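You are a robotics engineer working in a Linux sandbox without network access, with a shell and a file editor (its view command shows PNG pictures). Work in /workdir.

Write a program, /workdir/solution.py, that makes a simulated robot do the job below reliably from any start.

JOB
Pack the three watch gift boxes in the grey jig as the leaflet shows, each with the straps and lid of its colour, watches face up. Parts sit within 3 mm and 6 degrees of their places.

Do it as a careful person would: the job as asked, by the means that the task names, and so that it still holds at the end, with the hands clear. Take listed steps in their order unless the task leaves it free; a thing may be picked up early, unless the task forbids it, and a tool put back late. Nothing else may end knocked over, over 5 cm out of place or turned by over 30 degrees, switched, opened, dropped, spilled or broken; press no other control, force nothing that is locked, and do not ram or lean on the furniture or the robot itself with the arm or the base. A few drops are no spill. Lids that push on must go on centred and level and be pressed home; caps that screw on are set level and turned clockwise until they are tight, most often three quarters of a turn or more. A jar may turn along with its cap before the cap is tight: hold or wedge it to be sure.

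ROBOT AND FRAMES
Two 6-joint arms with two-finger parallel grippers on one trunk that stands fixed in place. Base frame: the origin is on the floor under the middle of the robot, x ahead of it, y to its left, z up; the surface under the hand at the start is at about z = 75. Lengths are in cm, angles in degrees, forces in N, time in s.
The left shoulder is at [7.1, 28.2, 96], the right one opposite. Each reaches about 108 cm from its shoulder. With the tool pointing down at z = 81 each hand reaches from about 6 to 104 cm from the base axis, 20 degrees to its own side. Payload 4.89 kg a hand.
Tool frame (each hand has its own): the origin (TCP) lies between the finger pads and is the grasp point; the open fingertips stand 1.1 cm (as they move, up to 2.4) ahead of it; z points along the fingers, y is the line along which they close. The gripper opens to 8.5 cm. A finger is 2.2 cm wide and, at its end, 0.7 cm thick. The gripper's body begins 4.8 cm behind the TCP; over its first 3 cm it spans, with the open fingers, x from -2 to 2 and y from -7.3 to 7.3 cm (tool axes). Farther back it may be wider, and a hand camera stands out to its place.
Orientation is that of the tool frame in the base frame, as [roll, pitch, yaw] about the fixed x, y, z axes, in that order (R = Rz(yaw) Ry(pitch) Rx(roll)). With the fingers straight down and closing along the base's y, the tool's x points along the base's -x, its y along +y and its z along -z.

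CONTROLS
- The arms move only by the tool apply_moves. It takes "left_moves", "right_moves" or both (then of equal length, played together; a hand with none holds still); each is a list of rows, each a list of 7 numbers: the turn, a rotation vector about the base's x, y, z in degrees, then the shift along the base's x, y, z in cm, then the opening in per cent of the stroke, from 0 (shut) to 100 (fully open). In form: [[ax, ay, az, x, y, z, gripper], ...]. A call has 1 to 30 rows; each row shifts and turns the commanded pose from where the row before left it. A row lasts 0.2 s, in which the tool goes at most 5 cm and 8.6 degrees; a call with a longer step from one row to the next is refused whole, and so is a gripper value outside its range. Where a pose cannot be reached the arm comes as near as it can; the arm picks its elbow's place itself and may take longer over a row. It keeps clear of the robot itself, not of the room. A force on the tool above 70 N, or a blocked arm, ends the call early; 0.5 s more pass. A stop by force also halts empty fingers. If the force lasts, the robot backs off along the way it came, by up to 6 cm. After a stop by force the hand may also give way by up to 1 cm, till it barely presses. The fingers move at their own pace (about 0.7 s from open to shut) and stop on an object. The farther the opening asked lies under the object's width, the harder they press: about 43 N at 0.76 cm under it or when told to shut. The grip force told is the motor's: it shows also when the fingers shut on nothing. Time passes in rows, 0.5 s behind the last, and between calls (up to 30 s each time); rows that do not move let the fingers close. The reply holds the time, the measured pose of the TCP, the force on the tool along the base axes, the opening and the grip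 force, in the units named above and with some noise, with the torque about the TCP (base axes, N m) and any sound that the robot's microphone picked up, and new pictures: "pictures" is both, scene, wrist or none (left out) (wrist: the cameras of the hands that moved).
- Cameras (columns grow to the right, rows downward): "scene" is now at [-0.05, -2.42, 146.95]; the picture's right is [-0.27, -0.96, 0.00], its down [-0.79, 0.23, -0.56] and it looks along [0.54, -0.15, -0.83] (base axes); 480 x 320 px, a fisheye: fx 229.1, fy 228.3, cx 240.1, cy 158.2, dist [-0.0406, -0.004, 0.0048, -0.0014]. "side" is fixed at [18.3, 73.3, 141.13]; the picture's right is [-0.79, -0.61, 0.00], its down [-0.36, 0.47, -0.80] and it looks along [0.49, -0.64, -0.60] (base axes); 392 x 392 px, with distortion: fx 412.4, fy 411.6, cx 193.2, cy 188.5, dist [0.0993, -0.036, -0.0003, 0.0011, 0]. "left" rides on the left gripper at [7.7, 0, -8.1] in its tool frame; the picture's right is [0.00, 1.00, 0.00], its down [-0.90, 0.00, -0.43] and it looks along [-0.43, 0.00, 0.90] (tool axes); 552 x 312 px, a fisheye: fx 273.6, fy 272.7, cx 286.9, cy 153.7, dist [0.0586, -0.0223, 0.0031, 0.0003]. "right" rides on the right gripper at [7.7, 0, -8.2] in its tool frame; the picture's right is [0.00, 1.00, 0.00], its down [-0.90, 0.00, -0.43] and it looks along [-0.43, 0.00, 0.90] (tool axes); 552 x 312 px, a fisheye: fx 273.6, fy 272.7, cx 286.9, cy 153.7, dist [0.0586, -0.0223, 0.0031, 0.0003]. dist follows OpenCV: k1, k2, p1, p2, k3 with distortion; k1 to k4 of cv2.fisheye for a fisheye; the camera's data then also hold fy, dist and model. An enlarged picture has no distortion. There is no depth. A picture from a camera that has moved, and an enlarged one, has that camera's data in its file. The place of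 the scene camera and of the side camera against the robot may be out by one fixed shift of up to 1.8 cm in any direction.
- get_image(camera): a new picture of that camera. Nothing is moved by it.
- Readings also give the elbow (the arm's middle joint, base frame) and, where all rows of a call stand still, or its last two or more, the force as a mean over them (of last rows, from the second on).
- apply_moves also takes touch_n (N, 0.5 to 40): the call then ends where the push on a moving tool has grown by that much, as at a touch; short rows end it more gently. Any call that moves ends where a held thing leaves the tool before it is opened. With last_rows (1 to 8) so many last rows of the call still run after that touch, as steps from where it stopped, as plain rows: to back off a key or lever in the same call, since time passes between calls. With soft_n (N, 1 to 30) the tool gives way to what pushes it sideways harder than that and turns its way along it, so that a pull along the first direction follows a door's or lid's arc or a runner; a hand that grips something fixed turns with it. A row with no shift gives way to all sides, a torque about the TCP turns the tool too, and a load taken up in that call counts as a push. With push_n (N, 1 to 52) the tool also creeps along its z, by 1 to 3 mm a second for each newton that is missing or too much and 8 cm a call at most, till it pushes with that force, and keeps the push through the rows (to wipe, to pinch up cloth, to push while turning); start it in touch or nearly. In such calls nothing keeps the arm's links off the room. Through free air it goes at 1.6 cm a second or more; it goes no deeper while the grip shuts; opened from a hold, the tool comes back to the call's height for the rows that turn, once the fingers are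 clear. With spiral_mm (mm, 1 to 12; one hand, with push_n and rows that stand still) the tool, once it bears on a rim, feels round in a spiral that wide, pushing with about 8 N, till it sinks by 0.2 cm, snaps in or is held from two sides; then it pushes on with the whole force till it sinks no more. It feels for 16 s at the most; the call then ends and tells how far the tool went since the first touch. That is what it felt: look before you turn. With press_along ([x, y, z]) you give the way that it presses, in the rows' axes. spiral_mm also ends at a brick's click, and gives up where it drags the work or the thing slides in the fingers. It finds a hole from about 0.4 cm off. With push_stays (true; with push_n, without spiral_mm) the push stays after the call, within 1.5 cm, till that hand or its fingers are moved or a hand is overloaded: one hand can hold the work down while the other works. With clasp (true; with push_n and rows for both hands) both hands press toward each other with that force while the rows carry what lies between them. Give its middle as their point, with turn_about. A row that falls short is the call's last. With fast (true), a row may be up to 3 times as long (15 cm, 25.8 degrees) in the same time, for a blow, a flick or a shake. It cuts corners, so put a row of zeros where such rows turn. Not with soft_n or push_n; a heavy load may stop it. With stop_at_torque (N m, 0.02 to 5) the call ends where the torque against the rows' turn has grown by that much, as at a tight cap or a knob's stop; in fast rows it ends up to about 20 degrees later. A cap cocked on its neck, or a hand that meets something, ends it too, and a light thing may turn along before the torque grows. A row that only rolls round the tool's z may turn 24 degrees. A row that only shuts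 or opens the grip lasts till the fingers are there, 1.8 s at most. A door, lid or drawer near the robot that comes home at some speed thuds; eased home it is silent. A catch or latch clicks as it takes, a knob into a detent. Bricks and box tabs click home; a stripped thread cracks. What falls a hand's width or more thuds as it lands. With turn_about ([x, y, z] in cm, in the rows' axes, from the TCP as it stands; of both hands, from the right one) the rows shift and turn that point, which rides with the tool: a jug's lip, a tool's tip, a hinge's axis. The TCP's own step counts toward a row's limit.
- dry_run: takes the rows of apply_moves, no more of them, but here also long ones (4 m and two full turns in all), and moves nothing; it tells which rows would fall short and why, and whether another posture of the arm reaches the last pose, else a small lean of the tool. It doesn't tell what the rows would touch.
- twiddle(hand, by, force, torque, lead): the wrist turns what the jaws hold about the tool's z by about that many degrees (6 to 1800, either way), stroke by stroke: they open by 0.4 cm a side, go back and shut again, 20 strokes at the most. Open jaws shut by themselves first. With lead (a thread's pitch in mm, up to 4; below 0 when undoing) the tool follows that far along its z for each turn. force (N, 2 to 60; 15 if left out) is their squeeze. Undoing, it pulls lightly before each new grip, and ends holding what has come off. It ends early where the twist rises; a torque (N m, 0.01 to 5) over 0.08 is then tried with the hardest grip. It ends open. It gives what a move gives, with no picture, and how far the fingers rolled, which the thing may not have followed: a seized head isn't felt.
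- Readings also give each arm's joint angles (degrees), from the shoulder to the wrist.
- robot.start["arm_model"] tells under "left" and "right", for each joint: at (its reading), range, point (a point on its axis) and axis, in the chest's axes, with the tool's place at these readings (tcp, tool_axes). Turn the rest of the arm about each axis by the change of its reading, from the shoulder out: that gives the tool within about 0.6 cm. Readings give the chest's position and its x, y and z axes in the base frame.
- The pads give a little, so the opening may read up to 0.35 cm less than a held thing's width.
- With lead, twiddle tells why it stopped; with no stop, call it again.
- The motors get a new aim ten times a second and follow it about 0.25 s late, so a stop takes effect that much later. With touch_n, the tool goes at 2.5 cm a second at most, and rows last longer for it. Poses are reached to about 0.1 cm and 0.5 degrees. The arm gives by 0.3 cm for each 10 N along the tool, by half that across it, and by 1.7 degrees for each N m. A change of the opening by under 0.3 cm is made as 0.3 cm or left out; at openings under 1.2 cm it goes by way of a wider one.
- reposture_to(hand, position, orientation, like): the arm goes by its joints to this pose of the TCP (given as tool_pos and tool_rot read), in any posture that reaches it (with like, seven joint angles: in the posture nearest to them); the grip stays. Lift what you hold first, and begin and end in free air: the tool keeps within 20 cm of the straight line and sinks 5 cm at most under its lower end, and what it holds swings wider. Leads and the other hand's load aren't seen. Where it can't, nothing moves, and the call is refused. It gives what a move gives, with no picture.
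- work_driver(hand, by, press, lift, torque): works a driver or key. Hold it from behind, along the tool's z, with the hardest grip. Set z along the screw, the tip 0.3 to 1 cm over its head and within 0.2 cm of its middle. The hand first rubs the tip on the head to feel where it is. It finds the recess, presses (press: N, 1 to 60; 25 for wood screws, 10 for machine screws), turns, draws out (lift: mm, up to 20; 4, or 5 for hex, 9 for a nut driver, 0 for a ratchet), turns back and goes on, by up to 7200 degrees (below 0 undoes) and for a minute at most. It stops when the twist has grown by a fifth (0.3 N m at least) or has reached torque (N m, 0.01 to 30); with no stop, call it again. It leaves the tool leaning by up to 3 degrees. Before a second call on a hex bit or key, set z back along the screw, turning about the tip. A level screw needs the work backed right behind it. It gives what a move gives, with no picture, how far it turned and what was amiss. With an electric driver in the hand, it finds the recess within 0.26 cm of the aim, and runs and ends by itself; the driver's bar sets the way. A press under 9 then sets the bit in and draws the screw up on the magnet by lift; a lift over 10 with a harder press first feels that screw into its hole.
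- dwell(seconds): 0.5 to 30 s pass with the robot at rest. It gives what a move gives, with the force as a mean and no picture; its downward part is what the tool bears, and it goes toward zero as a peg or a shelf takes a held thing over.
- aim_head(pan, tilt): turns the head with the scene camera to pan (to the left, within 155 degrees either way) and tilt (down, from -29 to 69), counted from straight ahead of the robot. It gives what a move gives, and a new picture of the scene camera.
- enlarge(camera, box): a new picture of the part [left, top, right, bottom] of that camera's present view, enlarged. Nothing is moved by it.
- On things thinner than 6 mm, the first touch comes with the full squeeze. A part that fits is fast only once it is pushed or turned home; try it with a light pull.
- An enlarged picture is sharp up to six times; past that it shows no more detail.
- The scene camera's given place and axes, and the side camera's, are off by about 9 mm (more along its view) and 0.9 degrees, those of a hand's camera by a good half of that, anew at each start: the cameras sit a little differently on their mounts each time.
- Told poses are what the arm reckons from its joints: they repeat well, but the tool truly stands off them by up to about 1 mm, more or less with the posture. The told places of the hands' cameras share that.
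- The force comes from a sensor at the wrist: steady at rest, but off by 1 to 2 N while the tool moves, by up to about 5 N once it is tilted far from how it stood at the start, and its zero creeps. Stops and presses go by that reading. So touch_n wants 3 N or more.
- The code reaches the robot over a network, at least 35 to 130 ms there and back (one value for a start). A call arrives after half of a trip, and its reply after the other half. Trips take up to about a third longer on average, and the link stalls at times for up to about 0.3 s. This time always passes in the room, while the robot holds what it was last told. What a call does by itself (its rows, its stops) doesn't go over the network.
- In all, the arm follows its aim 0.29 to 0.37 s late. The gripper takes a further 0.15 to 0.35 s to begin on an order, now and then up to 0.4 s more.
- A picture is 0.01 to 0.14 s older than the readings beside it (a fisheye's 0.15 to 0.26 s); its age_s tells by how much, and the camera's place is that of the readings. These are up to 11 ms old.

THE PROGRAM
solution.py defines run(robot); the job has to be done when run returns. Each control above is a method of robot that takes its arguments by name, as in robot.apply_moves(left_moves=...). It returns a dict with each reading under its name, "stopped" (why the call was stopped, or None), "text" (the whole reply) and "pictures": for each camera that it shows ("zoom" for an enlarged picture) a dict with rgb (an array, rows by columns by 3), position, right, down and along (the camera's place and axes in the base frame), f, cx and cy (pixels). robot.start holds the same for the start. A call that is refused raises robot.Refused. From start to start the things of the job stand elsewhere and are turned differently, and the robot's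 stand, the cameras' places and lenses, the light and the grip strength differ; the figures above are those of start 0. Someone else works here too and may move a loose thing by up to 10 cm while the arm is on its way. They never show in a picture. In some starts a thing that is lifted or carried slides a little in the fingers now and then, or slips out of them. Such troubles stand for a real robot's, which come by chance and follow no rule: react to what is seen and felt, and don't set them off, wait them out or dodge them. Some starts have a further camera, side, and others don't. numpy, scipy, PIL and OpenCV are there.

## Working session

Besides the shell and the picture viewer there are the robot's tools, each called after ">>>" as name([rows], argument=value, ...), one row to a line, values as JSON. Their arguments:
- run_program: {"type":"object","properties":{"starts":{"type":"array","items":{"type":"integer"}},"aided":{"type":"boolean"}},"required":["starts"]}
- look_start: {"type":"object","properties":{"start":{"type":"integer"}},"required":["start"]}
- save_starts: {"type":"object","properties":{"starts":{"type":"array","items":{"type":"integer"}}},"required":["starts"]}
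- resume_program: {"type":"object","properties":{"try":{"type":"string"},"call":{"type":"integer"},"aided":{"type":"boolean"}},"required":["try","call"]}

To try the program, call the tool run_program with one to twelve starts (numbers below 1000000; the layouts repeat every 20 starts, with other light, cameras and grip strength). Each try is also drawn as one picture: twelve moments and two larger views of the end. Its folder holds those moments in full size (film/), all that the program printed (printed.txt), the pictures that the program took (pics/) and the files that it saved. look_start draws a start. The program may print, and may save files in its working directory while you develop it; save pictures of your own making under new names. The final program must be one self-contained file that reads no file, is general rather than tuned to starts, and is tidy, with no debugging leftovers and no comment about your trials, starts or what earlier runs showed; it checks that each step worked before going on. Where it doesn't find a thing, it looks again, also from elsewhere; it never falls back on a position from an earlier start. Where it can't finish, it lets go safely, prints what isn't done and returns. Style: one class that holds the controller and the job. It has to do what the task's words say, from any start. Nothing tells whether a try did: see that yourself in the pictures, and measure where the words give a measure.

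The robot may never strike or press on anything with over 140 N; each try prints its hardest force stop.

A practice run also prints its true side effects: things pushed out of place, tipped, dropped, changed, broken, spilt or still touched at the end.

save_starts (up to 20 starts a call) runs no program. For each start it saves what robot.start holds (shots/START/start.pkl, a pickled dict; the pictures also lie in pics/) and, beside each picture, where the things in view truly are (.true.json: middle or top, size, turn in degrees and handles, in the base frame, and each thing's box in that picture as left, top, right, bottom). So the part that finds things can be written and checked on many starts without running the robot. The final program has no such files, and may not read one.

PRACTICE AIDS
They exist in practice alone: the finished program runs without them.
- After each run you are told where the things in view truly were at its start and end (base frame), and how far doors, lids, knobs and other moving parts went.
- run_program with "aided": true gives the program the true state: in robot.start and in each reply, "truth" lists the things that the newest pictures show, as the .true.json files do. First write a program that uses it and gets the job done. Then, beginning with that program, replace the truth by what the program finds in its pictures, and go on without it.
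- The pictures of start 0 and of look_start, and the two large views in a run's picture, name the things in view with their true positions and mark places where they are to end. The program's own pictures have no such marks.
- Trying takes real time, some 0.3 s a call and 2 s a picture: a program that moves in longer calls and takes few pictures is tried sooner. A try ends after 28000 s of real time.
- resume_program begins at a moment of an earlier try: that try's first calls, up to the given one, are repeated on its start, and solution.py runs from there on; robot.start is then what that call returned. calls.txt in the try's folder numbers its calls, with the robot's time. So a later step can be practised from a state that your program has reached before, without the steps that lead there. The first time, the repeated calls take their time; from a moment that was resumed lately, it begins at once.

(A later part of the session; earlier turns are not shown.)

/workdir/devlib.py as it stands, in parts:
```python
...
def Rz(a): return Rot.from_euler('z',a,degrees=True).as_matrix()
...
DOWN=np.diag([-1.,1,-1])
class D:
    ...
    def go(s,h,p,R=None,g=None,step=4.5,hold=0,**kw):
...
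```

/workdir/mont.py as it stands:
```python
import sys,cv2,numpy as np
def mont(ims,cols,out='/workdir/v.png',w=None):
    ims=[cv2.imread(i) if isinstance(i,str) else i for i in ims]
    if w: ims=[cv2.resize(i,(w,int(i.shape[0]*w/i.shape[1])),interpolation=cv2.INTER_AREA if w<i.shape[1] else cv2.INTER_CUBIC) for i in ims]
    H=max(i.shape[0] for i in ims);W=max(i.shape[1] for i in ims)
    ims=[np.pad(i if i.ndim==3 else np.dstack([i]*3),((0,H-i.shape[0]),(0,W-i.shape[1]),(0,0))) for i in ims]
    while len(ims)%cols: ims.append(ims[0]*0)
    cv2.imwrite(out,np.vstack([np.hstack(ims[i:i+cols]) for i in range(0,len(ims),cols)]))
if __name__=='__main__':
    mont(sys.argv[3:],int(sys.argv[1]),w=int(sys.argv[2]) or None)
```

View /workdir/v.png

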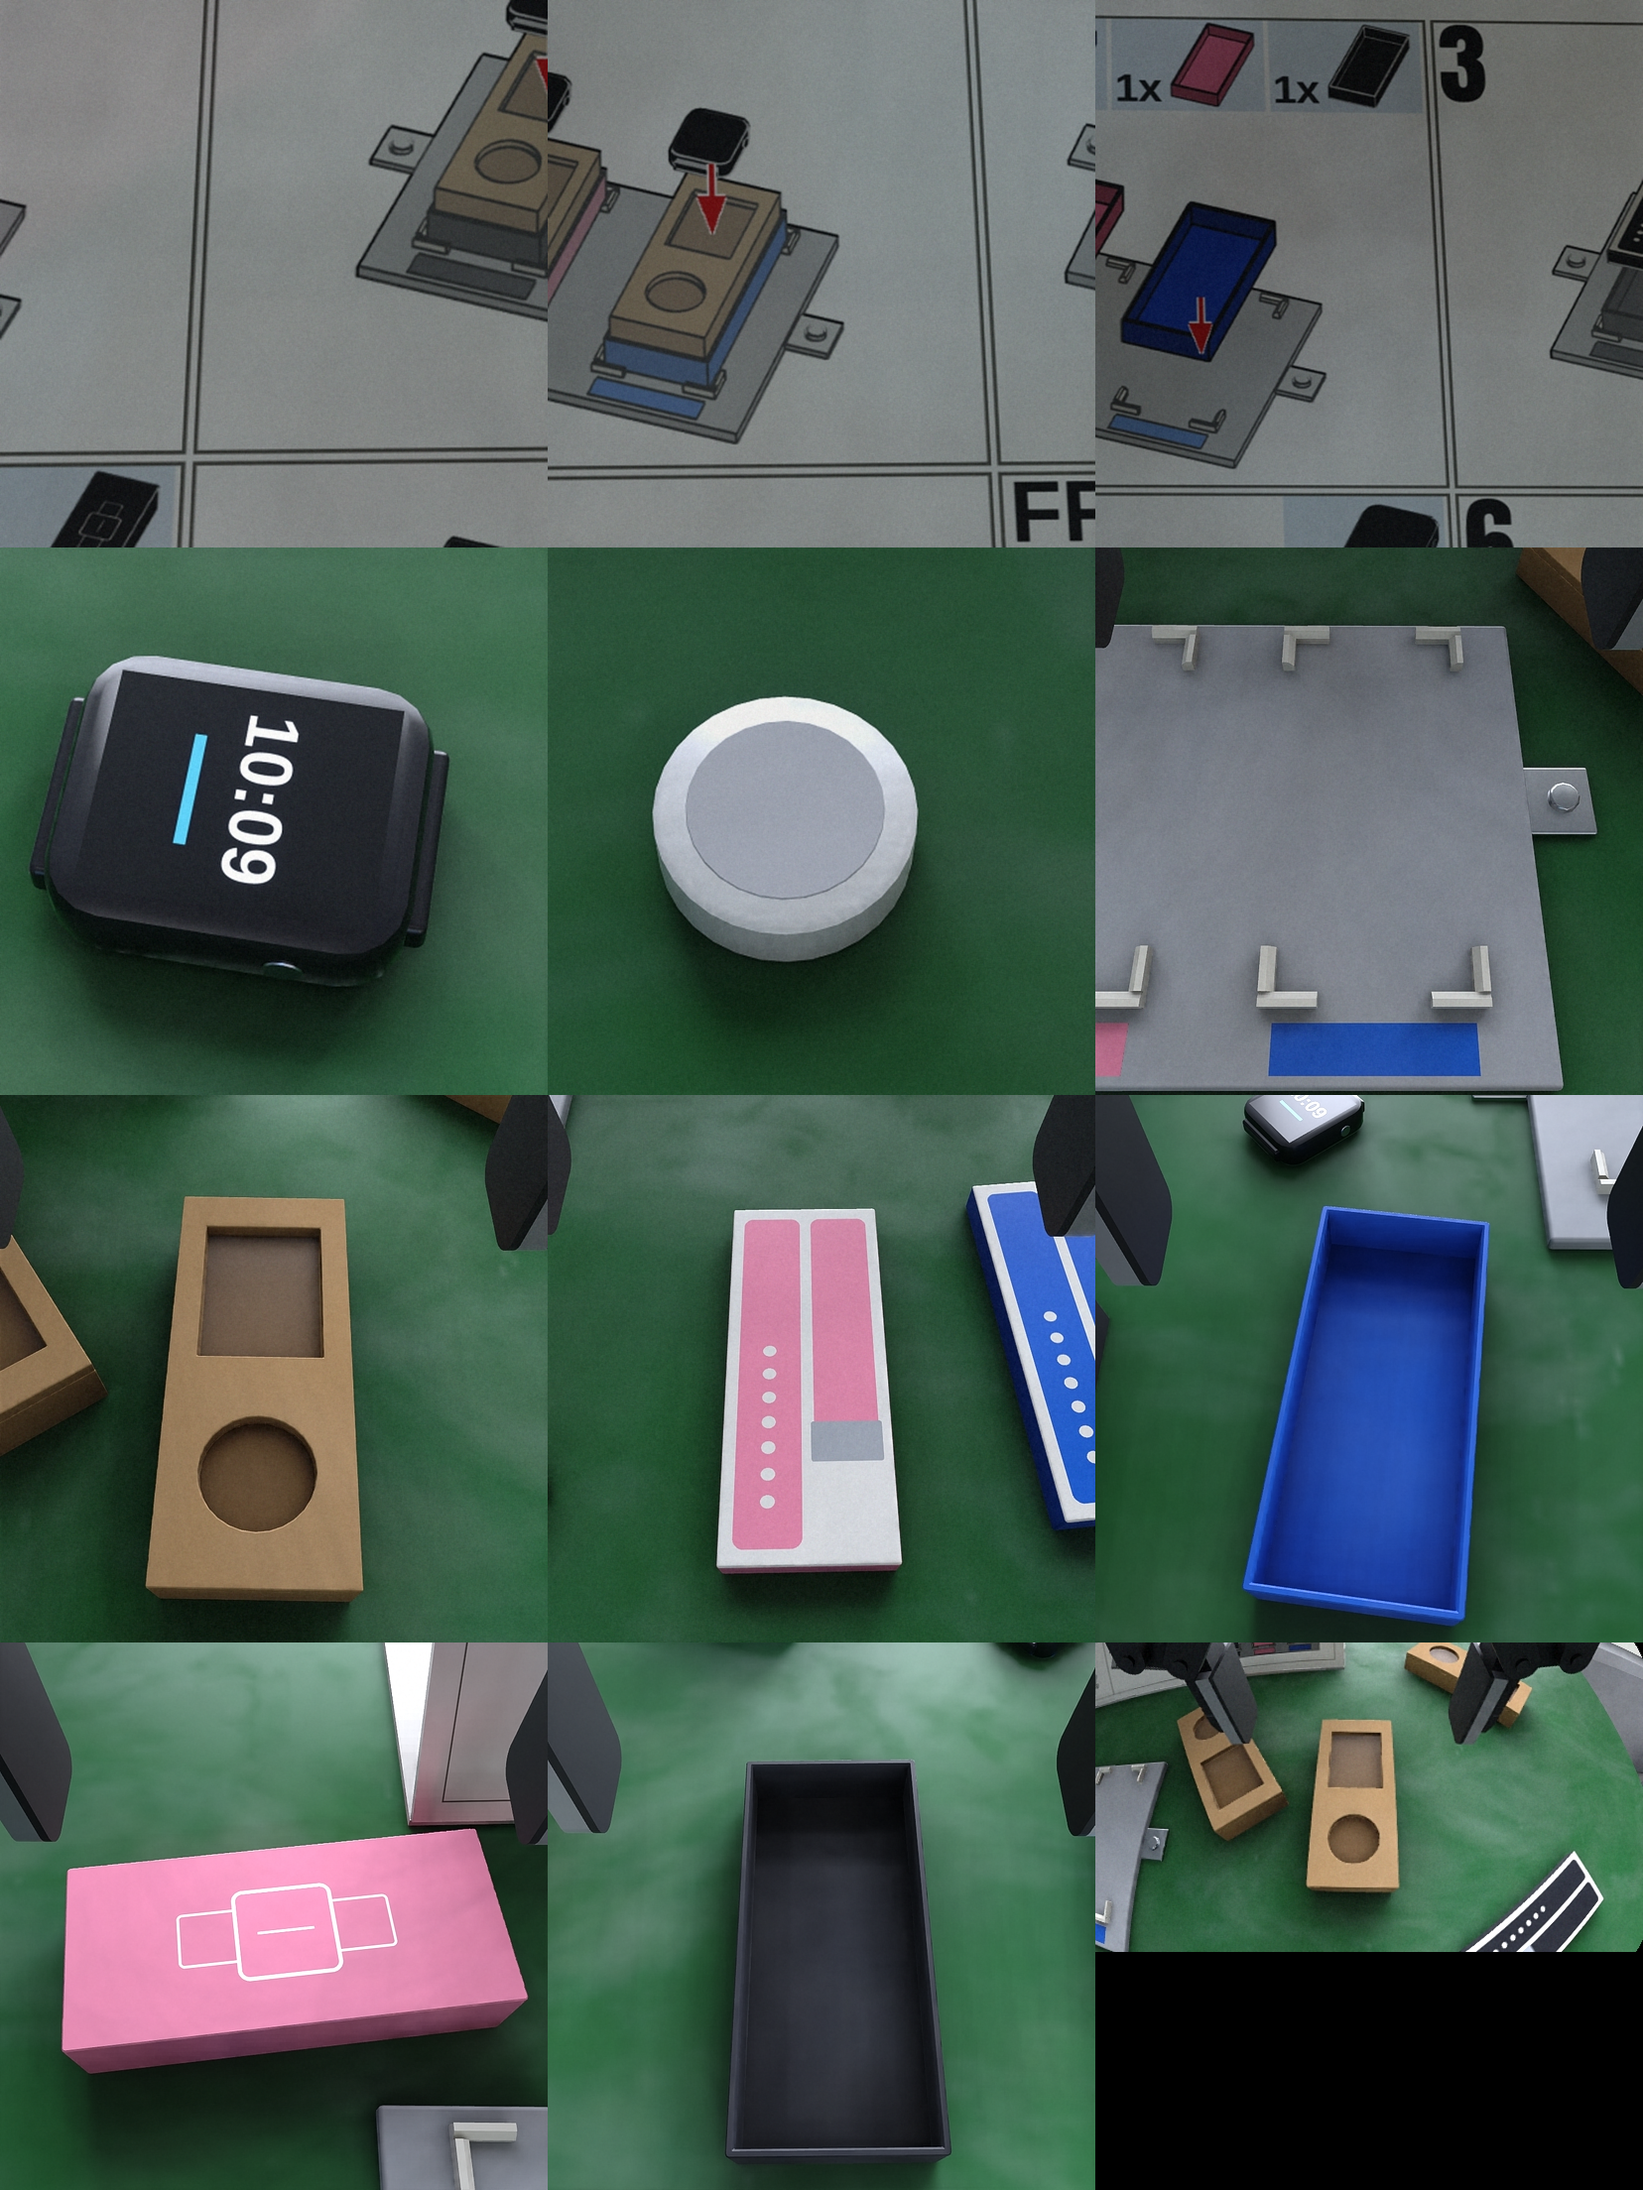

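```bash
cd /workdir
cat > body.py <<'E'
import time
def run(robot):
    d=D(robot); T=time.time()
    d.go('right',[60,-25,104],DOWN)
    d.go('left',[52,40,105],DOWN)
    def shot(h,box=[131,0,443,312]):
        t=time.time();z=robot.enlarge(camera=h,box=box); print('shot',time.time()-t,z['text'])
    for h in('right','left'):
        for yaw in (0,-45,-90,45,90,0):
            d.go(h,[60,-1,95],Rz(yaw)@DOWN,hold=2); shot(h)
        for p in ([62,-9,86],[62,-1,86],[62,7,86],[66,-1,104],[58,-1,104]):
            d.go(h,p,DOWN,hold=2); shot(h)
        d.go(h,[52,-40 if h=='right' else 40,104],DOWN)
    h='right'
    d.go(h,[57,-23,90],DOWN)
    for gap in (8.5,7.5,6.5,5.4,4.5,3.3,2.8,1.5):
        d.go(h,[56,-24,78.2],g=gap/8.5*100,hold=4)
        r=d.go(h,[56,-24,75.5],step=0.1,touch_n=3)
        r=robot.dwell(seconds=0.6)
        print('TOUCH',gap,r['right_tool_pos'],r['right_ft_force'],r['right_finger_gap'])
    print(r['text'])
    d.go(h,[56,-24,84])
    d.go(h,[62,-1,84],g=4.5/8.5*100)
    d.go(h,[62,-1,79])
    r=d.go(h,[62,-1,76.2],step=0.1,touch_n=3); print(r['text'])
    r=robot.dwell(seconds=0.6)
    print('TOUCH jig',r['right_tool_pos'],r['right_ft_force'],r['right_finger_gap'])
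    d.go(h,[62,-1,90])
    print(time.time()-T)
E
cat devlib.py body.py > solution.py
```

```text
(no output)
```

>>> run_program(starts=[1])

```text
start 1: the program ran to its end; ended at 131 s after 79 calls; force stops 0; side effects: none; picture: runs/006_start1/film.png
truly, at the start (base frame, cm): black box bottom middle [45.1, 31.8, 75.9], turned -89.0 degrees; black strap pack middle [57.0, -42.3, 75.5], turned -150.0 degrees; brown box inlay middle [69.3, -20.6, 76.0], turned 124.0 degrees; finished smartwatch middle [59.9, 23.2, 75.6], turned -140.0 degrees; round white charger middle [42.5, 7.4, 75.5], turned -159.0 degrees; black box lid middle [81.1, 37.8, 76.2], turned -78.0 degrees; pink box bottom middle [49.7, 45.6, 75.9], turned -85.0 degrees; pink strap pack middle [44.8, -23.4, 75.5], turned -89.0 degrees; brown box inlay middle [65.9, -30.3, 76.0], turned -91.0 degrees; finished smartwatch middle [41.6, -14.3, 75.6], turned -41.0 degrees; round white charger middle [48.4, 6.5, 75.5], turned 102.0 degrees; pink box lid middle [73.8, 17.0, 76.2], turned -173.0 degrees; blue box bottom middle [48.0, 20.2, 75.9], turned -97.0 degrees; blue strap pack middle [46.1, -31.5, 75.5], turned -84.0 degrees; brown box inlay middle [78.8, -41.0, 76.0], turned 141.0 degrees; finished smartwatch middle [47.9, -4.3, 75.6], turned 171.0 degrees
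truly, at the end (base frame, cm): black box bottom middle [45.1, 31.8, 75.9], turned -89.0 degrees; black strap pack middle [57.0, -42.3, 75.5], turned -150.0 degrees; brown box inlay middle [69.3, -20.6, 76.0], turned 124.0 degrees; finished smartwatch middle [59.9, 23.2, 75.6], turned -140.0 degrees; round white charger middle [42.5, 7.4, 75.5], turned -159.0 degrees; black box lid middle [81.1, 37.8, 76.2], turned -78.0 degrees; pink box bottom middle [49.7, 45.6, 75.9], turned -85.0 degrees; pink strap pack middle [44.8, -23.4, 75.5], turned -89.0 degrees; brown box inlay middle [65.9, -30.3, 76.0], turned -91.0 degrees; finished smartwatch middle [41.6, -14.3, 75.6], turned -41.0 degrees; round white charger middle [48.4, 6.5, 75.5], turned 102.0 degrees; pink box lid middle [73.8, 17.0, 76.2], turned -173.0 degrees; blue box bottom middle [48.0, 20.2, 75.9], turned -97.0 degrees; blue strap pack middle [46.1, -31.5, 75.5], turned -84.0 degrees; brown box inlay middle [78.8, -41.0, 76.0], turned 141.0 degrees; finished smartwatch middle [47.9, -4.3, 75.6], turned 171.0 degrees
 the tool got 118.5
TOUCH 1.5 [56.03, -24.07, 77.45] [0.4, -0.2, 0.3] 1.56
t: 119.7
left_tool_pos: [52.01, 40.01, 104.0]
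left_tool_rot: [-179.9, 0.0, 180.0]
left_ft_force: [-0.2, -0.4, 0.0]
left_mean force: [-0.16, -0.38, -0.04]
left_moment: [0.05, -0.03, 0.0]
left_finger_gap: 8.52
left_grip_force: 0.0
left_joint angles: [-14.5, -5.2, 0.0, 110.2, 105.0, 89.9, -14.5]
left_elbow: [2.49, 40.4, 138.31]
right_tool_pos: [56.03, -24.07, 77.45]
right_tool_rot: [180.0, 0.0, -179.8]
right_ft_force: [0.4, -0.2, 0.3]
right_mean force: [0.32, 0.13, 0.2]
right_moment: [0.04, 0.05, -0.01]
right_finger_gap: 1.56
right_grip_force: 0.0
right_joint angles: [5.1, 26.8, 0.0, 118.7, 145.5, 90.0, 4.9]
right_elbow: [25.0, -39.61, 133.91]
chest position: [-0.01, 0.0, 95.98]
chest axes: [[1.0, 0.0, 0.0], [0.0, 1.0, 0.0], [0.0, 0.0, 1.0]]
head pan, tilt: [2.4, 58.4]
right [ 56 -24  84] [55.94, -23.98, 83.99] [180.0, 0.1, -179.8] [0.1, 0.0, 0.1] 1.56 0.0 None 120.9
right [62 -1 84] [61.98, -0.98, 84.02] [180.0, 0.0, -179.8] [0.3, 0.3, -0.1] 4.56 0.0 None 123.1
right [62 -1 79] [61.95, -0.97, 79.02] [180.0, 0.0, -179.8] [0.6, 0.2, 0.7] 4.56 0.1 None 124.3
right [62.  -1.  76.2] [62.0, -0.98, 77.78] [180.0, 0.0, -179.8] [0.7, 0.4, 0.8] 4.56 0.4 stopped in row 15 (right hand): the force on the tool changed by as much as was asked; the commanded pose now lies on the row's line, as far along as the tool got 128.0
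t: 128.0
left_tool_pos: [52.01, 40.01, 104.0]
left_tool_rot: [-179.9, 0.0, 180.0]
left_ft_force: [-0.2, -0.4, 0.0]
left_moment: [0.05, -0.03, 0.01]
left_finger_gap: 8.52
left_grip_force: 0.1
left_joint angles: [-14.5, -5.2, 0.0, 110.2, 105.0, 89.9, -14.5]
left_elbow: [2.49, 40.4, 138.31]
right_tool_pos: [62.0, -0.98, 77.78]
right_tool_rot: [180.0, 0.0, -179.8]
right_ft_force: [0.7, 0.4, 0.8]
right_moment: [-0.05, 0.09, 0.02]
right_finger_gap: 4.56
right_grip_force: 0.4
right_joint angles: [25.1, 42.0, 0.0, 88.8, 130.8, 90.0, 24.9]
right_elbow: [31.43, -29.31, 127.6]
right joints allow a turn about the tool's z of: [150.0, -200.0]
chest position: [-0.01, 0.0, 95.98]
chest axes: [[1.0, 0.0, 0.0], [0.0, 1.0, 0.0], [0.0, 0.0, 1.0]]
head pan, tilt: [2.4, 58.4]
stopped in row 15 (right hand): the force on the tool changed by as much as was asked; the commanded pose now lies on the row's line, as far along as the tool got
TOUCH jig [62.0, -0.98, 77.78] [0.8, 0.4, 0.3] 4.56
right [62 -1 90] [61.96, -1.0, 89.94] [180.0, 0.1, -179.8] [0.2, -0.4, -0.1] 4.56 0.1 None 130.6
67.54489254951477
```

```bash
cd /workdir; cut -c1-170 runs/006_start1/printed.txt | grep -v '^left_\|^chest\|^head' | tail -75
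```

```text
shot 0.6922178268432617 1.42 times; it has an f, cx and cy of its own
left [60 -1 95] [59.99, -0.96, 95.03] [-179.9, 0.0, 134.9] [-0.4, -0.2, 0.4] 8.52 0.1 None 39.0
shot 0.5798146724700928 1.42 times; it has an f, cx and cy of its own
left [60 -1 95] [59.99, -0.96, 95.04] [-179.8, 0.0, 90.2] [-0.4, 0.0, -0.2] 8.52 0.0 None 41.5
shot 0.6899411678314209 1.42 times; it has an f, cx and cy of its own
left [60 -1 95] [59.98, -0.98, 95.05] [180.0, 0.0, -135.0] [-0.4, 0.1, -0.1] 8.52 0.0 None 46.2
shot 0.5630893707275391 1.42 times; it has an f, cx and cy of its own
left [60 -1 95] [59.97, -0.99, 95.0] [179.9, 0.1, -90.2] [-0.3, 0.4, 0.3] 8.52 0.1 None 48.7
shot 0.6968178749084473 1.42 times; it has an f, cx and cy of its own
left [60 -1 95] [59.97, -1.01, 95.01] [-179.9, 0.0, 180.0] [0.1, -0.3, 0.2] 8.52 0.0 None 52.2
shot 0.555966854095459 1.42 times; it has an f, cx and cy of its own
left [62 -9 86] [62.04, -8.99, 86.02] [-179.9, 0.0, 180.0] [0.0, -0.2, 0.0] 8.52 0.1 None 54.1
shot 0.7035446166992188 1.42 times; it has an f, cx and cy of its own
left [62 -1 86] [62.01, -0.94, 86.03] [-179.9, 0.0, -179.9] [-0.1, -0.5, 0.4] 8.52 0.1 None 55.8
shot 0.5332019329071045 1.42 times; it has an f, cx and cy of its own
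left [62  7 86] [61.97, 7.04, 86.02] [-179.9, 0.0, -179.9] [0.0, -0.3, 0.1] 8.52 0.2 None 57.5
shot 0.5407669544219971 1.42 times; it has an f, cx and cy of its own
left [ 66  -1 104] [66.0, -0.99, 104.01] [-179.9, 0.0, 180.0] [-0.4, 0.3, -0.3] 8.52 0.0 None 59.9
shot 0.6582415103912354 1.42 times; it has an f, cx and cy of its own
left [ 58  -1 104] [58.0, -0.95, 104.01] [-179.9, 0.0, -179.9] [0.1, -0.2, 0.3] 8.52 0.0 None 61.5
shot 0.5232682228088379 1.42 times; it has an f, cx and cy of its own
left [ 52  40 104] [51.98, 40.05, 104.0] [-179.7, 0.1, 180.0] [-0.1, -0.5, -0.5] 8.52 0.0 None 64.5
right [ 57 -23  90] [56.93, -22.94, 90.03] [-179.9, 0.0, -179.8] [0.8, -0.8, 0.5] 8.52 0.1 None 66.4
right [ 56.  -24.   78.2] [55.99, -23.97, 78.24] [179.9, 0.1, -179.8] [0.1, -0.2, -0.4] 8.52 0.0 None 68.6
right [ 56.  -24.   75.5] [55.97, -23.94, 76.1] [180.0, 0.0, -179.8] [0.5, 0.1, 1.0] 8.52 0.1 stopped in row 24 (right hand): the force on the tool changed by as much as 
TOUCH 8.5 [55.97, -23.95, 76.1] [1.0, 0.2, 0.6] 8.52
right [ 56.  -24.   78.2] [55.96, -24.01, 78.16] [180.0, 0.1, -179.8] [0.6, -0.5, -1.1] 7.51 0.1 None 76.9
right [ 56.  -24.   75.5] [56.0, -24.01, 76.45] [180.0, 0.0, -179.8] [0.7, -0.2, 0.6] 7.51 0.1 stopped in row 20 (right hand): the force on the tool changed by as much as
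TOUCH 7.5 [56.0, -24.01, 76.46] [0.4, -0.4, 0.0] 7.51
right [ 56.  -24.   78.2] [55.98, -24.02, 78.21] [180.0, 0.1, -179.8] [0.9, -0.3, 0.1] 6.53 0.0 None 84.5
right [ 56.  -24.   75.5] [56.02, -24.01, 76.76] [180.0, 0.0, -179.8] [1.7, 0.4, 0.3] 6.53 0.3 stopped in row 18 (right hand): the force on the tool changed by as much as
TOUCH 6.5 [56.02, -24.01, 76.76] [1.4, 0.2, 0.2] 6.53
right [ 56.  -24.   78.2] [55.98, -24.01, 78.22] [180.0, 0.1, -179.8] [0.1, 0.0, -0.4] 5.44 0.1 None 91.7
right [ 56.  -24.   75.5] [56.02, -24.01, 77.03] [180.0, 0.0, -179.8] [0.1, 0.4, 0.3] 5.44 0.2 stopped in row 15 (right hand): the force on the tool changed by as much as
TOUCH 5.4 [56.02, -24.01, 77.03] [0.0, 0.5, 0.1] 5.44
right [ 56.  -24.   78.2] [55.91, -23.99, 78.19] [180.0, 0.1, -179.8] [0.7, -0.5, -0.1] 4.51 0.1 None 98.3
right [ 56.  -24.   75.5] [55.91, -24.0, 77.19] [180.0, 0.0, -179.8] [-0.1, -0.1, 0.6] 4.51 0.1 stopped in row 12 (right hand): the force on the tool changed by as much a
TOUCH 4.5 [55.91, -24.0, 77.19] [0.3, 0.2, 0.4] 4.51
right [ 56.  -24.   78.2] [56.01, -23.98, 78.21] [180.0, 0.1, -179.8] [0.9, -0.2, 0.4] 3.36 0.0 None 104.4
right [ 56.  -24.   75.5] [56.01, -23.98, 77.34] [180.0, 0.0, -179.8] [1.5, 0.5, 0.4] 3.31 0.0 stopped in row 11 (right hand): the force on the tool changed by as much as
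TOUCH 3.3 [56.01, -23.98, 77.34] [1.5, 0.4, 0.0] 3.36
right [ 56.  -24.   78.2] [56.0, -24.0, 78.16] [180.0, 0.1, -179.8] [0.2, 0.6, 0.0] 2.83 0.1 None 110.2
right [ 56.  -24.   75.5] [56.0, -23.96, 77.39] [180.0, 0.0, -179.8] [0.3, 0.0, 0.8] 2.83 0.0 stopped in row 10 (right hand): the force on the tool changed by as much as 
TOUCH 2.8 [56.0, -23.96, 77.39] [0.4, -0.5, 0.6] 2.83
right [ 56.  -24.   78.2] [56.0, -24.07, 78.19] [180.0, 0.0, -179.8] [-0.1, 0.4, 0.0] 1.51 0.0 None 115.9
right [ 56.  -24.   75.5] [56.04, -24.07, 77.45] [180.0, 0.0, -179.8] [0.3, 0.1, 0.7] 1.56 0.0 stopped in row 10 (right hand): the force on the tool changed by as much as
TOUCH 1.5 [56.03, -24.07, 77.45] [0.4, -0.2, 0.3] 1.56
t: 119.7
right_tool_pos: [56.03, -24.07, 77.45]
right_tool_rot: [180.0, 0.0, -179.8]
right_ft_force: [0.4, -0.2, 0.3]
right_mean force: [0.32, 0.13, 0.2]
right_moment: [0.04, 0.05, -0.01]
right_finger_gap: 1.56
right_grip_force: 0.0
right_joint angles: [5.1, 26.8, 0.0, 118.7, 145.5, 90.0, 4.9]
right_elbow: [25.0, -39.61, 133.91]
right [ 56 -24  84] [55.94, -23.98, 83.99] [180.0, 0.1, -179.8] [0.1, 0.0, 0.1] 1.56 0.0 None 120.9
right [62 -1 84] [61.98, -0.98, 84.02] [180.0, 0.0, -179.8] [0.3, 0.3, -0.1] 4.56 0.0 None 123.1
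right [62 -1 79] [61.95, -0.97, 79.02] [180.0, 0.0, -179.8] [0.6, 0.2, 0.7] 4.56 0.1 None 124.3
right [62.  -1.  76.2] [62.0, -0.98, 77.78] [180.0, 0.0, -179.8] [0.7, 0.4, 0.8] 4.56 0.4 stopped in row 15 (right hand): the force on the tool changed by as much as was 
t: 128.0
right_tool_pos: [62.0, -0.98, 77.78]
right_tool_rot: [180.0, 0.0, -179.8]
right_ft_force: [0.7, 0.4, 0.8]
right_moment: [-0.05, 0.09, 0.02]
right_finger_gap: 4.56
right_grip_force: 0.4
right_joint angles: [25.1, 42.0, 0.0, 88.8, 130.8, 90.0, 24.9]
right_elbow: [31.43, -29.31, 127.6]
right joints allow a turn about the tool's z of: [150.0, -200.0]
stopped in row 15 (right hand): the force on the tool changed by as much as was asked; the commanded pose now lies on the row's line, as far along as the tool got
TOUCH jig [62.0, -0.98, 77.78] [0.8, 0.4, 0.3] 4.56
right [62 -1 90] [61.96, -1.0, 89.94] [180.0, 0.1, -179.8] [0.2, -0.4, -0.1] 4.56 0.1 None 130.6
67.54489254951477
```

```bash
cd /workdir
cat > off.py <<'E'
import json,glob,cv2,numpy as np
from mont import mont
def load(f):
    j=json.load(open(f.replace('.png','.json')))
    p={k:(np.array(v) if isinstance(v,list) else v) for k,v in j.items()}
    p['rgb']=cv2.imread(f)[:,:,::-1].copy(); return p
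def proj(pic,P):
    d=np.asarray(P,float)-pic['position']; x,y,z=d@pic['right'],d@pic['down'],d@pic['along']
    if 'dist' not in pic: return np.stack([pic['cx']+pic['f']*x/z,pic['cy']+pic['f']*y/z],-1)
    r=np.hypot(x,y)+1e-9; th=np.arctan2(r,z); k=pic['dist']
    td=th*(1+k[0]*th**2+k[1]*th**4+k[2]*th**6+k[3]*th**8)
    return np.stack([pic['cx']+pic['f']*td*x/r,pic['cy']+pic['fy']*td*y/r],-1)
def rect(pic,x0,x1,y0,y1,z,s,grid=0):
    X,Y=np.meshgrid(np.arange(x1,x0,-s),np.arange(y1,y0,-s),indexing='ij')
    uv=(proj(pic,np.stack([X,Y,X*0+z],-1))-0.5).astype(np.float32)
    im=cv2.remap(pic['rgb'][:,:,::-1],uv[...,0],uv[...,1],cv2.INTER_CUBIC)
    if grid:
        for x in np.arange(np.ceil(x0),x1,grid): 
            r=int(round((x1-x)/s)); im[min(r,len(im)-1),::4]=(0,0,255); cv2.putText(im,'%g'%x,(0,r),0,.4,(0,255,255))
        for y in np.arange(np.ceil(y0),y1,grid):
            c=int(round((y1-y)/s)); im[::4,min(c,im.shape[1]-1)]=(0,0,255); cv2.putText(im,'%g'%y,(c,10),0,.4,(0,255,255))
    return im
E
python3 -c "
from off import *
f=sorted(glob.glob('runs/006_start1/pics/*zoom.png'))
print(len(f))
p=[load(i) for i in f]
print({k:v for k,v in p[0].items() if k!='rgb'})
mont([rect(p[0],52,72,-19,17,75.6,.025,1),cv2.resize(np.hstack([p[i]['rgb'][:,:,::-1] for i in (0,2,6,9)]),None,fx=.65,fy=.65)],1)"
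```

```text
22
{'position': array([ 52.4 ,  -0.93, 103.06]), 'right': array([-3.e-04,  1.e+00, -1.e-03]), 'down': array([9.032e-01, 7.000e-04, 4.293e-01]), 'along': array([ 4.293e-01, -7.000e-04, -9.032e-01]), 'f': 389.6, 'cx': 275.6, 'cy': 270.7, 'age_s': 0.205}
```

View /workdir/v.png

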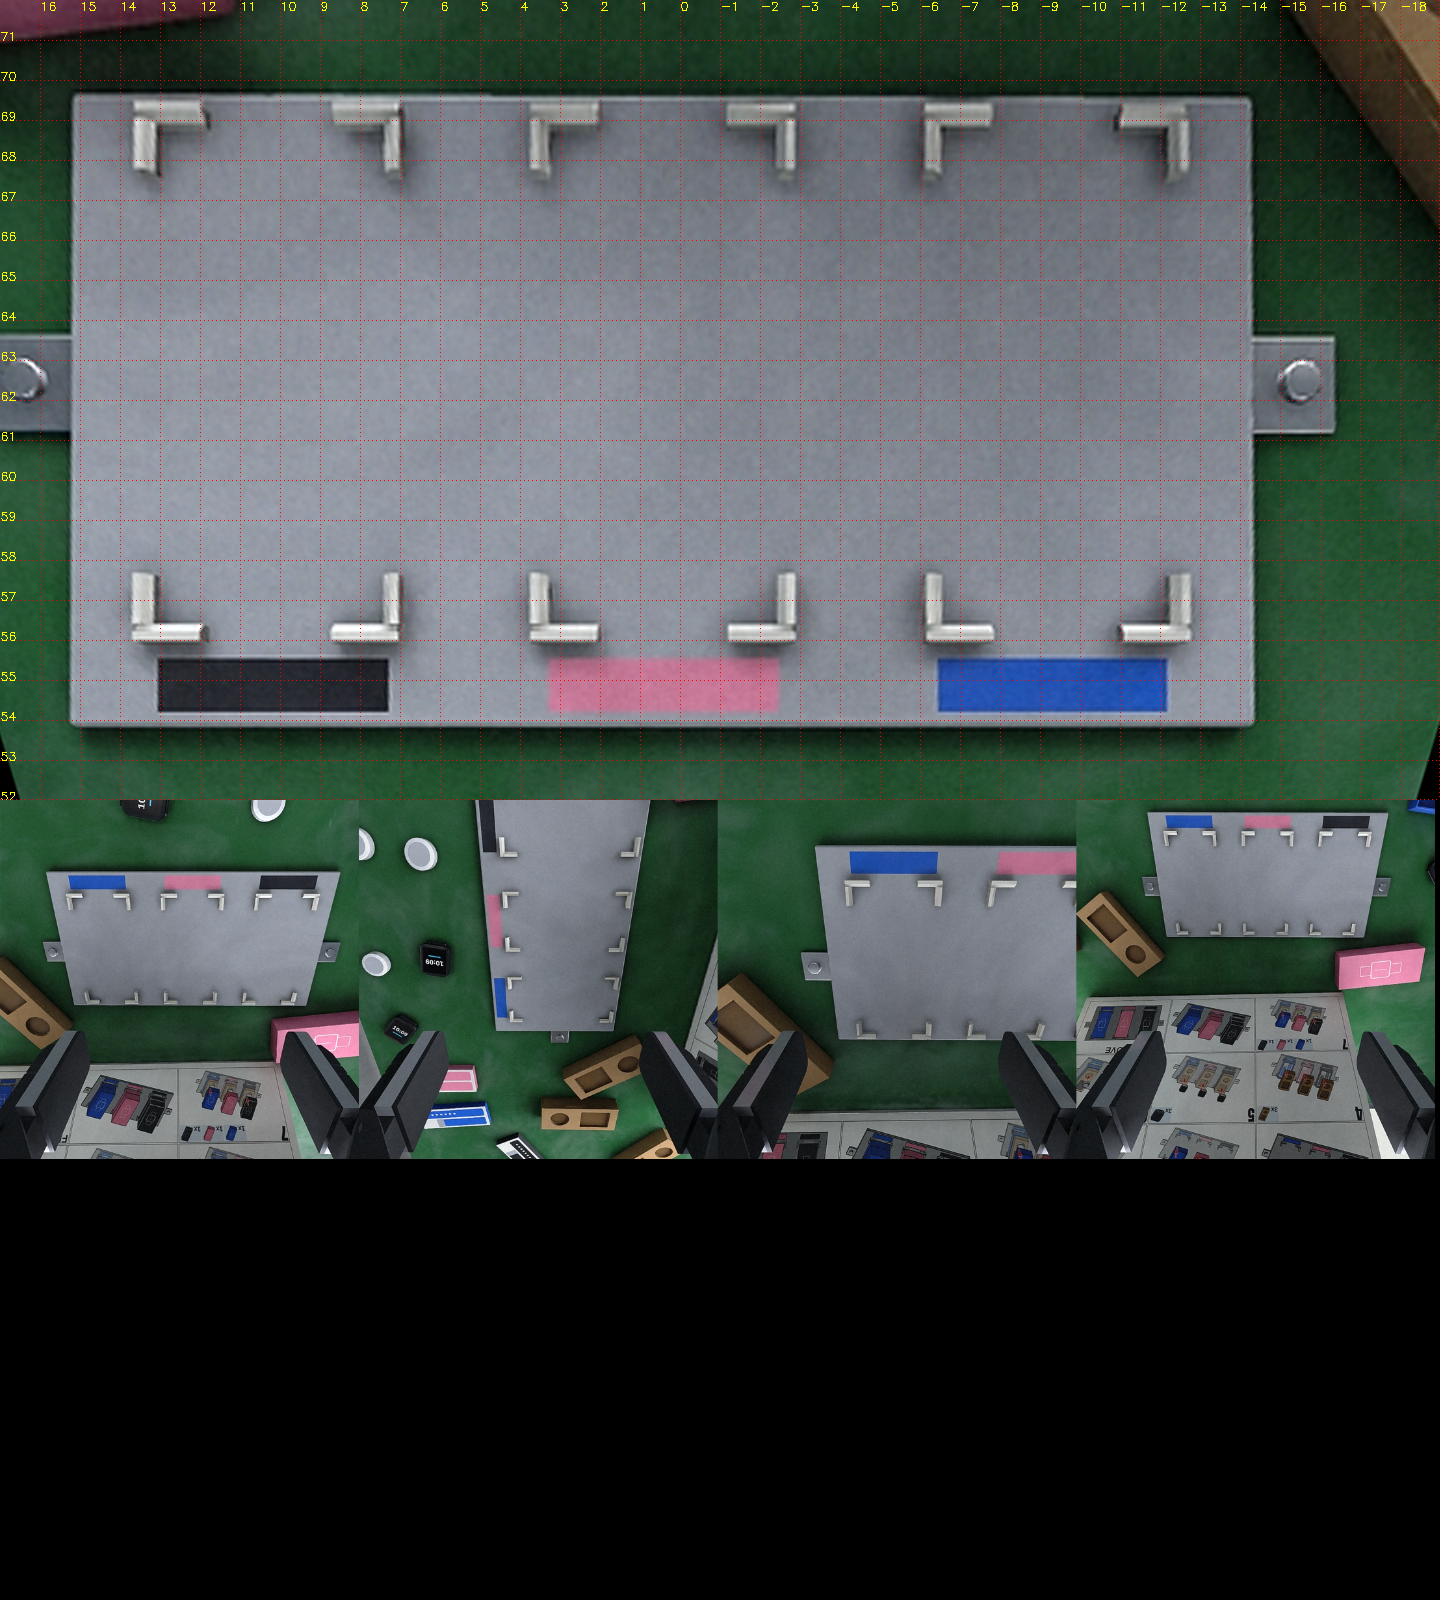

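```bash
cd /workdir; cat > cal0.py <<'E'
from off import *
from scipy.optimize import least_squares
from scipy.spatial.transform import Rotation as Rot
from scipy.ndimage import map_coordinates, gaussian_filter1d
f=sorted(glob.glob('runs/006_start1/pics/*zoom.png')); P=[load(i) for i in f]
def corr(p,c):
    A=np.stack([p['right'],p['down'],p['along']],1); U,_,V=np.linalg.svd(A); A=U@V
    B=A@Rot.from_rotvec(c[3:6],degrees=True).as_matrix()
    return dict(p,position=p['position']+A@c[:3],right=B[:,0],down=B[:,1],along=B[:,2],f=p['f']*(1+c[6]))
def segs(g):
    W,xf,xn,pitch,tw,t0,t1=g
    S=[((xf,-W,0),(xf,W,0)),((xn,-W,0),(xf,-W,0)),((xn,W,0),(xf,W,0)),((xn,-W,-.6),(xn,W,-.6))]
    for k in(-1,0,1):
        c=k*pitch
        S+=[((t0,c-tw,0),(t0,c+tw,0)),((t1,c-tw,0),(t1,c+tw,0)),((t0,c-tw,0),(t1,c-tw,0)),((t0,c+tw,0),(t1,c+tw,0))]
    return np.array(S,float)
def world(S,j):
    return S@Rot.from_euler('z',j[2],degrees=True).as_matrix().T+[j[0],j[1],75.6]
def unpack(x): return x[:3],x[3:10],x[10:17],np.r_[x[17],x[18],-x[18],x[19:23]],x[23:26]
x=np.r_[61.75,.45,0,np.zeros(14),14.8,7.85,9.75,2.88,-7.55,-6.2,0,0,0]
def measure(p,S,R,j):
    out=[]; im=p['rgb'].astype(np.float32)
    for i,(a,b) in enumerate(S):
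        if i==3: continue
        n=max(2,int(np.linalg.norm(b-a)/1.5))
        for t in (np.arange(n)+.5)/n*.8+.1:
            q=a+(b-a)*t; u=proj(p,q); d=proj(p,q+(b-a)*.01)-u; d/=np.linalg.norm(d); nn=np.array([-d[1],d[0]])
            if not(12<u[0]<540 and 12<u[1]<(540 if abs(u[0]-276)<110 else 340)): continue
            if i<3:
                c=np.array([j[0],j[1],75.6]); o=q-c; e=(b-a)/np.linalg.norm(b-a); o-=e*(o@e)
                if o@(p['position']-q)>0: continue
            s=np.arange(-R,R+.01,.25); g=u+s[:,None,None]*nn+np.arange(-2,3)[None,:,None]*d-.5
            pr=np.stack([map_coordinates(im[...,k],[g[...,1],g[...,0]],order=1).mean(1) for k in range(3)],1)
            G=np.linalg.norm(gaussian_filter1d(pr,3,axis=0,order=1,mode='nearest'),axis=1); k=G.argmax()
            if 0<k<len(G)-1 and G[k]>1.5:
                o=.5*(G[k-1]-G[k+1])/(G[k-1]-2*G[k]+G[k+1]); out.append((i,t,*(u+nn*(s[k]+o*.25)),*nn))
    return np.array(out)
def res(x,M,split=False):
    j,c0,c1,g,dj=unpack(x); r=[]
    for k,(p,m) in enumerate(zip(P,M)):
        S=world(segs(g),j+(dj if k>=11 else 0)); i=m[:,0].astype(int); q=S[i,0]+(S[i,1]-S[i,0])*m[:,1:2]
        r.append(((proj(corr(p,c0 if k<11 else c1),q)-m[:,2:4])*m[:,4:6]).sum(1))
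    return r if split else np.concatenate(r+[np.array([x[9],x[16]])*1000])
for R in(10,7,4,2.5,2.5):
    j,c0,c1,g,dj=unpack(x)
    M=[measure(corr(p,c0 if k<11 else c1),world(segs(g),j+(dj if k>=11 else 0)),R,j) for k,p in enumerate(P)]
    x=least_squares(res,x,args=(M,),loss='cauchy',f_scale=R/6,x_scale='jac').x
np.set_printoptions(precision=3,suppress=True,linewidth=150)
for u in unpack(x): print(u)
print(np.array([np.median(abs(r)) for r in res(x,M,True)]))
pickle=__import__('pickle'); pickle.dump(unpack(x),open('cal0.pkl','wb'))
E
python3 cal0.py; python3 - <<'E'
import json,glob,numpy as np
A={}
for s in range(20):
    for f in glob.glob(f'/workdir/shots/{s}/pics/*.true.json'):
        for t in json.load(open(f))['things']: A.setdefault(t['name'].split(' ',1)[1],[]).append(t['centre']+[t['tilt']])
for k,v in A.items(): print(k,np.min(v,0),np.max(v,0))
E
```

```text
[1964.876   -3.509   -0.106]
[-0.195 -0.226  0.675 -0.432 -0.383 -0.013 -0.   ]
[ 0.188  0.395 -0.05  -0.013  0.488 -0.435  0.   ]
[   14.566 -1894.849  1894.849     9.493     2.801 -1910.79  -1909.144]
[0.026 4.099 0.126]
[0.13  0.096 0.203 0.08  0.132 0.176 0.126 0.153 0.107 0.136 0.153 0.276 0.235 0.251 0.184 0.228 0.214 0.228 0.18  0.109 0.324 0.098]
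box bottom [36.3 -6.  75.9  0. ] [76.6 61.8 75.9  0. ]
strap pack [ 37.8 -61.4  75.5   0. ] [78.2 -5.1 75.5  0. ]
box inlay [ 51.1 -60.8  76.    0. ] [94.8 -2.6 76.   0. ]
smartwatch [ 39.1 -39.2  75.6   0. ] [86.7 37.4 75.6  0. ]
white charger [ 32.2 -31.7  75.5   0. ] [91.  41.9 75.5  0. ]
box lid [52.9 10.8 76.2  0. ] [89.3 58.2 76.2  0. ]
```

```bash
cd /workdir; sed -i 's/np.array(\[x\[9\],x\[16\]\])\*1000/np.array([x[9]*FW,x[16]*FW,x[18]-7.65])*1000/; s/if i==3: continue/pass/; s/^f=sorted/import sys; FW=float(sys.argv[1])\nf=sorted/; s/np.r_\[x\[17\],x\[18\],-x\[18\],x\[19:23\]\],x\[23:26\]/np.r_[x[17],x[18],x[26],x[19:23]],x[23:26]/; s/-6.2,0,0,0\]/-6.2,0,0,0,-7.85]/; s/if o@(p\[.position.\]-q)>0: continue/if o@(p["position"]-q)>0: continue\n            if i==3 and p["position"][0]>q[0]: continue/' cal0.py; sed -i 's/14.8,7.85,9.75/14.8,7.65,9.75/; s/x=np.r_\[61.75/x=np.r_[61.9/; s/-7.55,-6.2/-7.7,-6.35/; s/-7.85\]/-8.0]/' cal0.py; python3 cal0.py 1; python3 cal0.py 0.001
```

```text
[61.894 -0.003 -0.102]
[-0.207 -0.201  0.616 -0.418 -0.364 -0.01  -0.   ]
[ 0.182  0.428 -0.096  0.027  0.485 -0.377 -0.   ]
[14.452  7.65  -7.786  9.51   2.807 -7.812 -6.161]
[ 0.019 -0.088  0.073]
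[0.216 0.056 0.088 0.083 0.201 0.148 0.166 0.13  0.108 0.1   0.106 0.207 0.133 0.124 0.094 0.147 0.15  0.349 0.198 0.095 0.248 0.129]
[61.895 -0.003 -0.101]
[-0.206 -0.204  0.623 -0.424 -0.365 -0.011 -0.001]
[ 0.184  0.424 -0.083  0.021  0.481 -0.374 -0.001]
[14.454  7.65  -7.789  9.51   2.807 -7.813 -6.163]
[ 0.019 -0.088  0.068]
[0.219 0.055 0.092 0.094 0.195 0.146 0.181 0.127 0.126 0.101 0.115 0.204 0.128 0.139 0.092 0.154 0.144 0.339 0.186 0.077 0.263 0.134]
```

```bash
cd /workdir; cat >> off.py <<'E'
from scipy.spatial.transform import Rotation as Rot
def corr(p,c):
    A=np.stack([p['right'],p['down'],p['along']],1); U,_,V=np.linalg.svd(A); A=U@V
    B=A@Rot.from_rotvec(c[3:6],degrees=True).as_matrix()
    return dict(p,position=p['position']+A@c[:3],right=B[:,0],down=B[:,1],along=B[:,2])
def local(pic,c,yaw,z,hx,hy,s,grid=1):
    # top view in the thing's frame: x right, y up
    X,Y=np.meshgrid(np.arange(-hx,hx,s),np.arange(hy,-hy,-s))
    a=np.radians(yaw); W=np.stack([c[0]+X*np.cos(a)-Y*np.sin(a),c[1]+X*np.sin(a)+Y*np.cos(a),X*0+z],-1)
    uv=(proj(pic,W)-0.5).astype(np.float32)
    im=cv2.remap(pic['rgb'][:,:,::-1],uv[...,0],uv[...,1],cv2.INTER_CUBIC)
    if grid:
        for y in np.arange(-np.floor(hy),hy,grid):
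            r=int(round((hy-y)/s)); im[min(r,len(im)-1),::5]=(0,0,255); cv2.putText(im,'%g'%y,(0,r),0,.4,(0,255,255))
        for x in np.arange(-np.floor(hx),hx,grid):
            k=int(round((x+hx)/s)); im[::5,min(k,im.shape[1]-1)]=(0,0,255); cv2.putText(im,'%g'%x,(k,10),0,.4,(0,255,255))
    return im
E
python3 -c "
from off import *
import pickle
j,c0,c1,g,dj=pickle.load(open('cal0.pkl','rb'))
f=sorted(glob.glob('runs/005_start1/pics/*zoom.png'));p=[load(i) for i in f]
ims=[local(corr(p[5],c0),(61.89,-9.53),-90.1,75.6,4,8.5,.02),local(corr(p[6],c0),(65.9,-30.3),-91,77,3.5,6.5,.02),local(corr(p[7],c0),(44.8,-23.4),-89,76,3.5,6.5,.02),local(corr(p[8],c1),(48,20.2),-97,76.9,3.5,6.5,.02)]
a=np.vstack([local(corr(p[3],c0),(47.9,-4.3),171,76.1,3,2.6,.0125),local(corr(p[4],c0),(48.4,6.5),-90,76,3,2.2,.0125)])
b=local(corr(p[9],c1),(73.8,17),-173,77.4,3.5,6.5,.02)
H=850
cv2.imwrite('v.png',np.hstack([np.pad(i,((0,H-len(i)),(0,0),(0,0))) for i in ims+[b,a]]))
"
```

```text
(no output)
```

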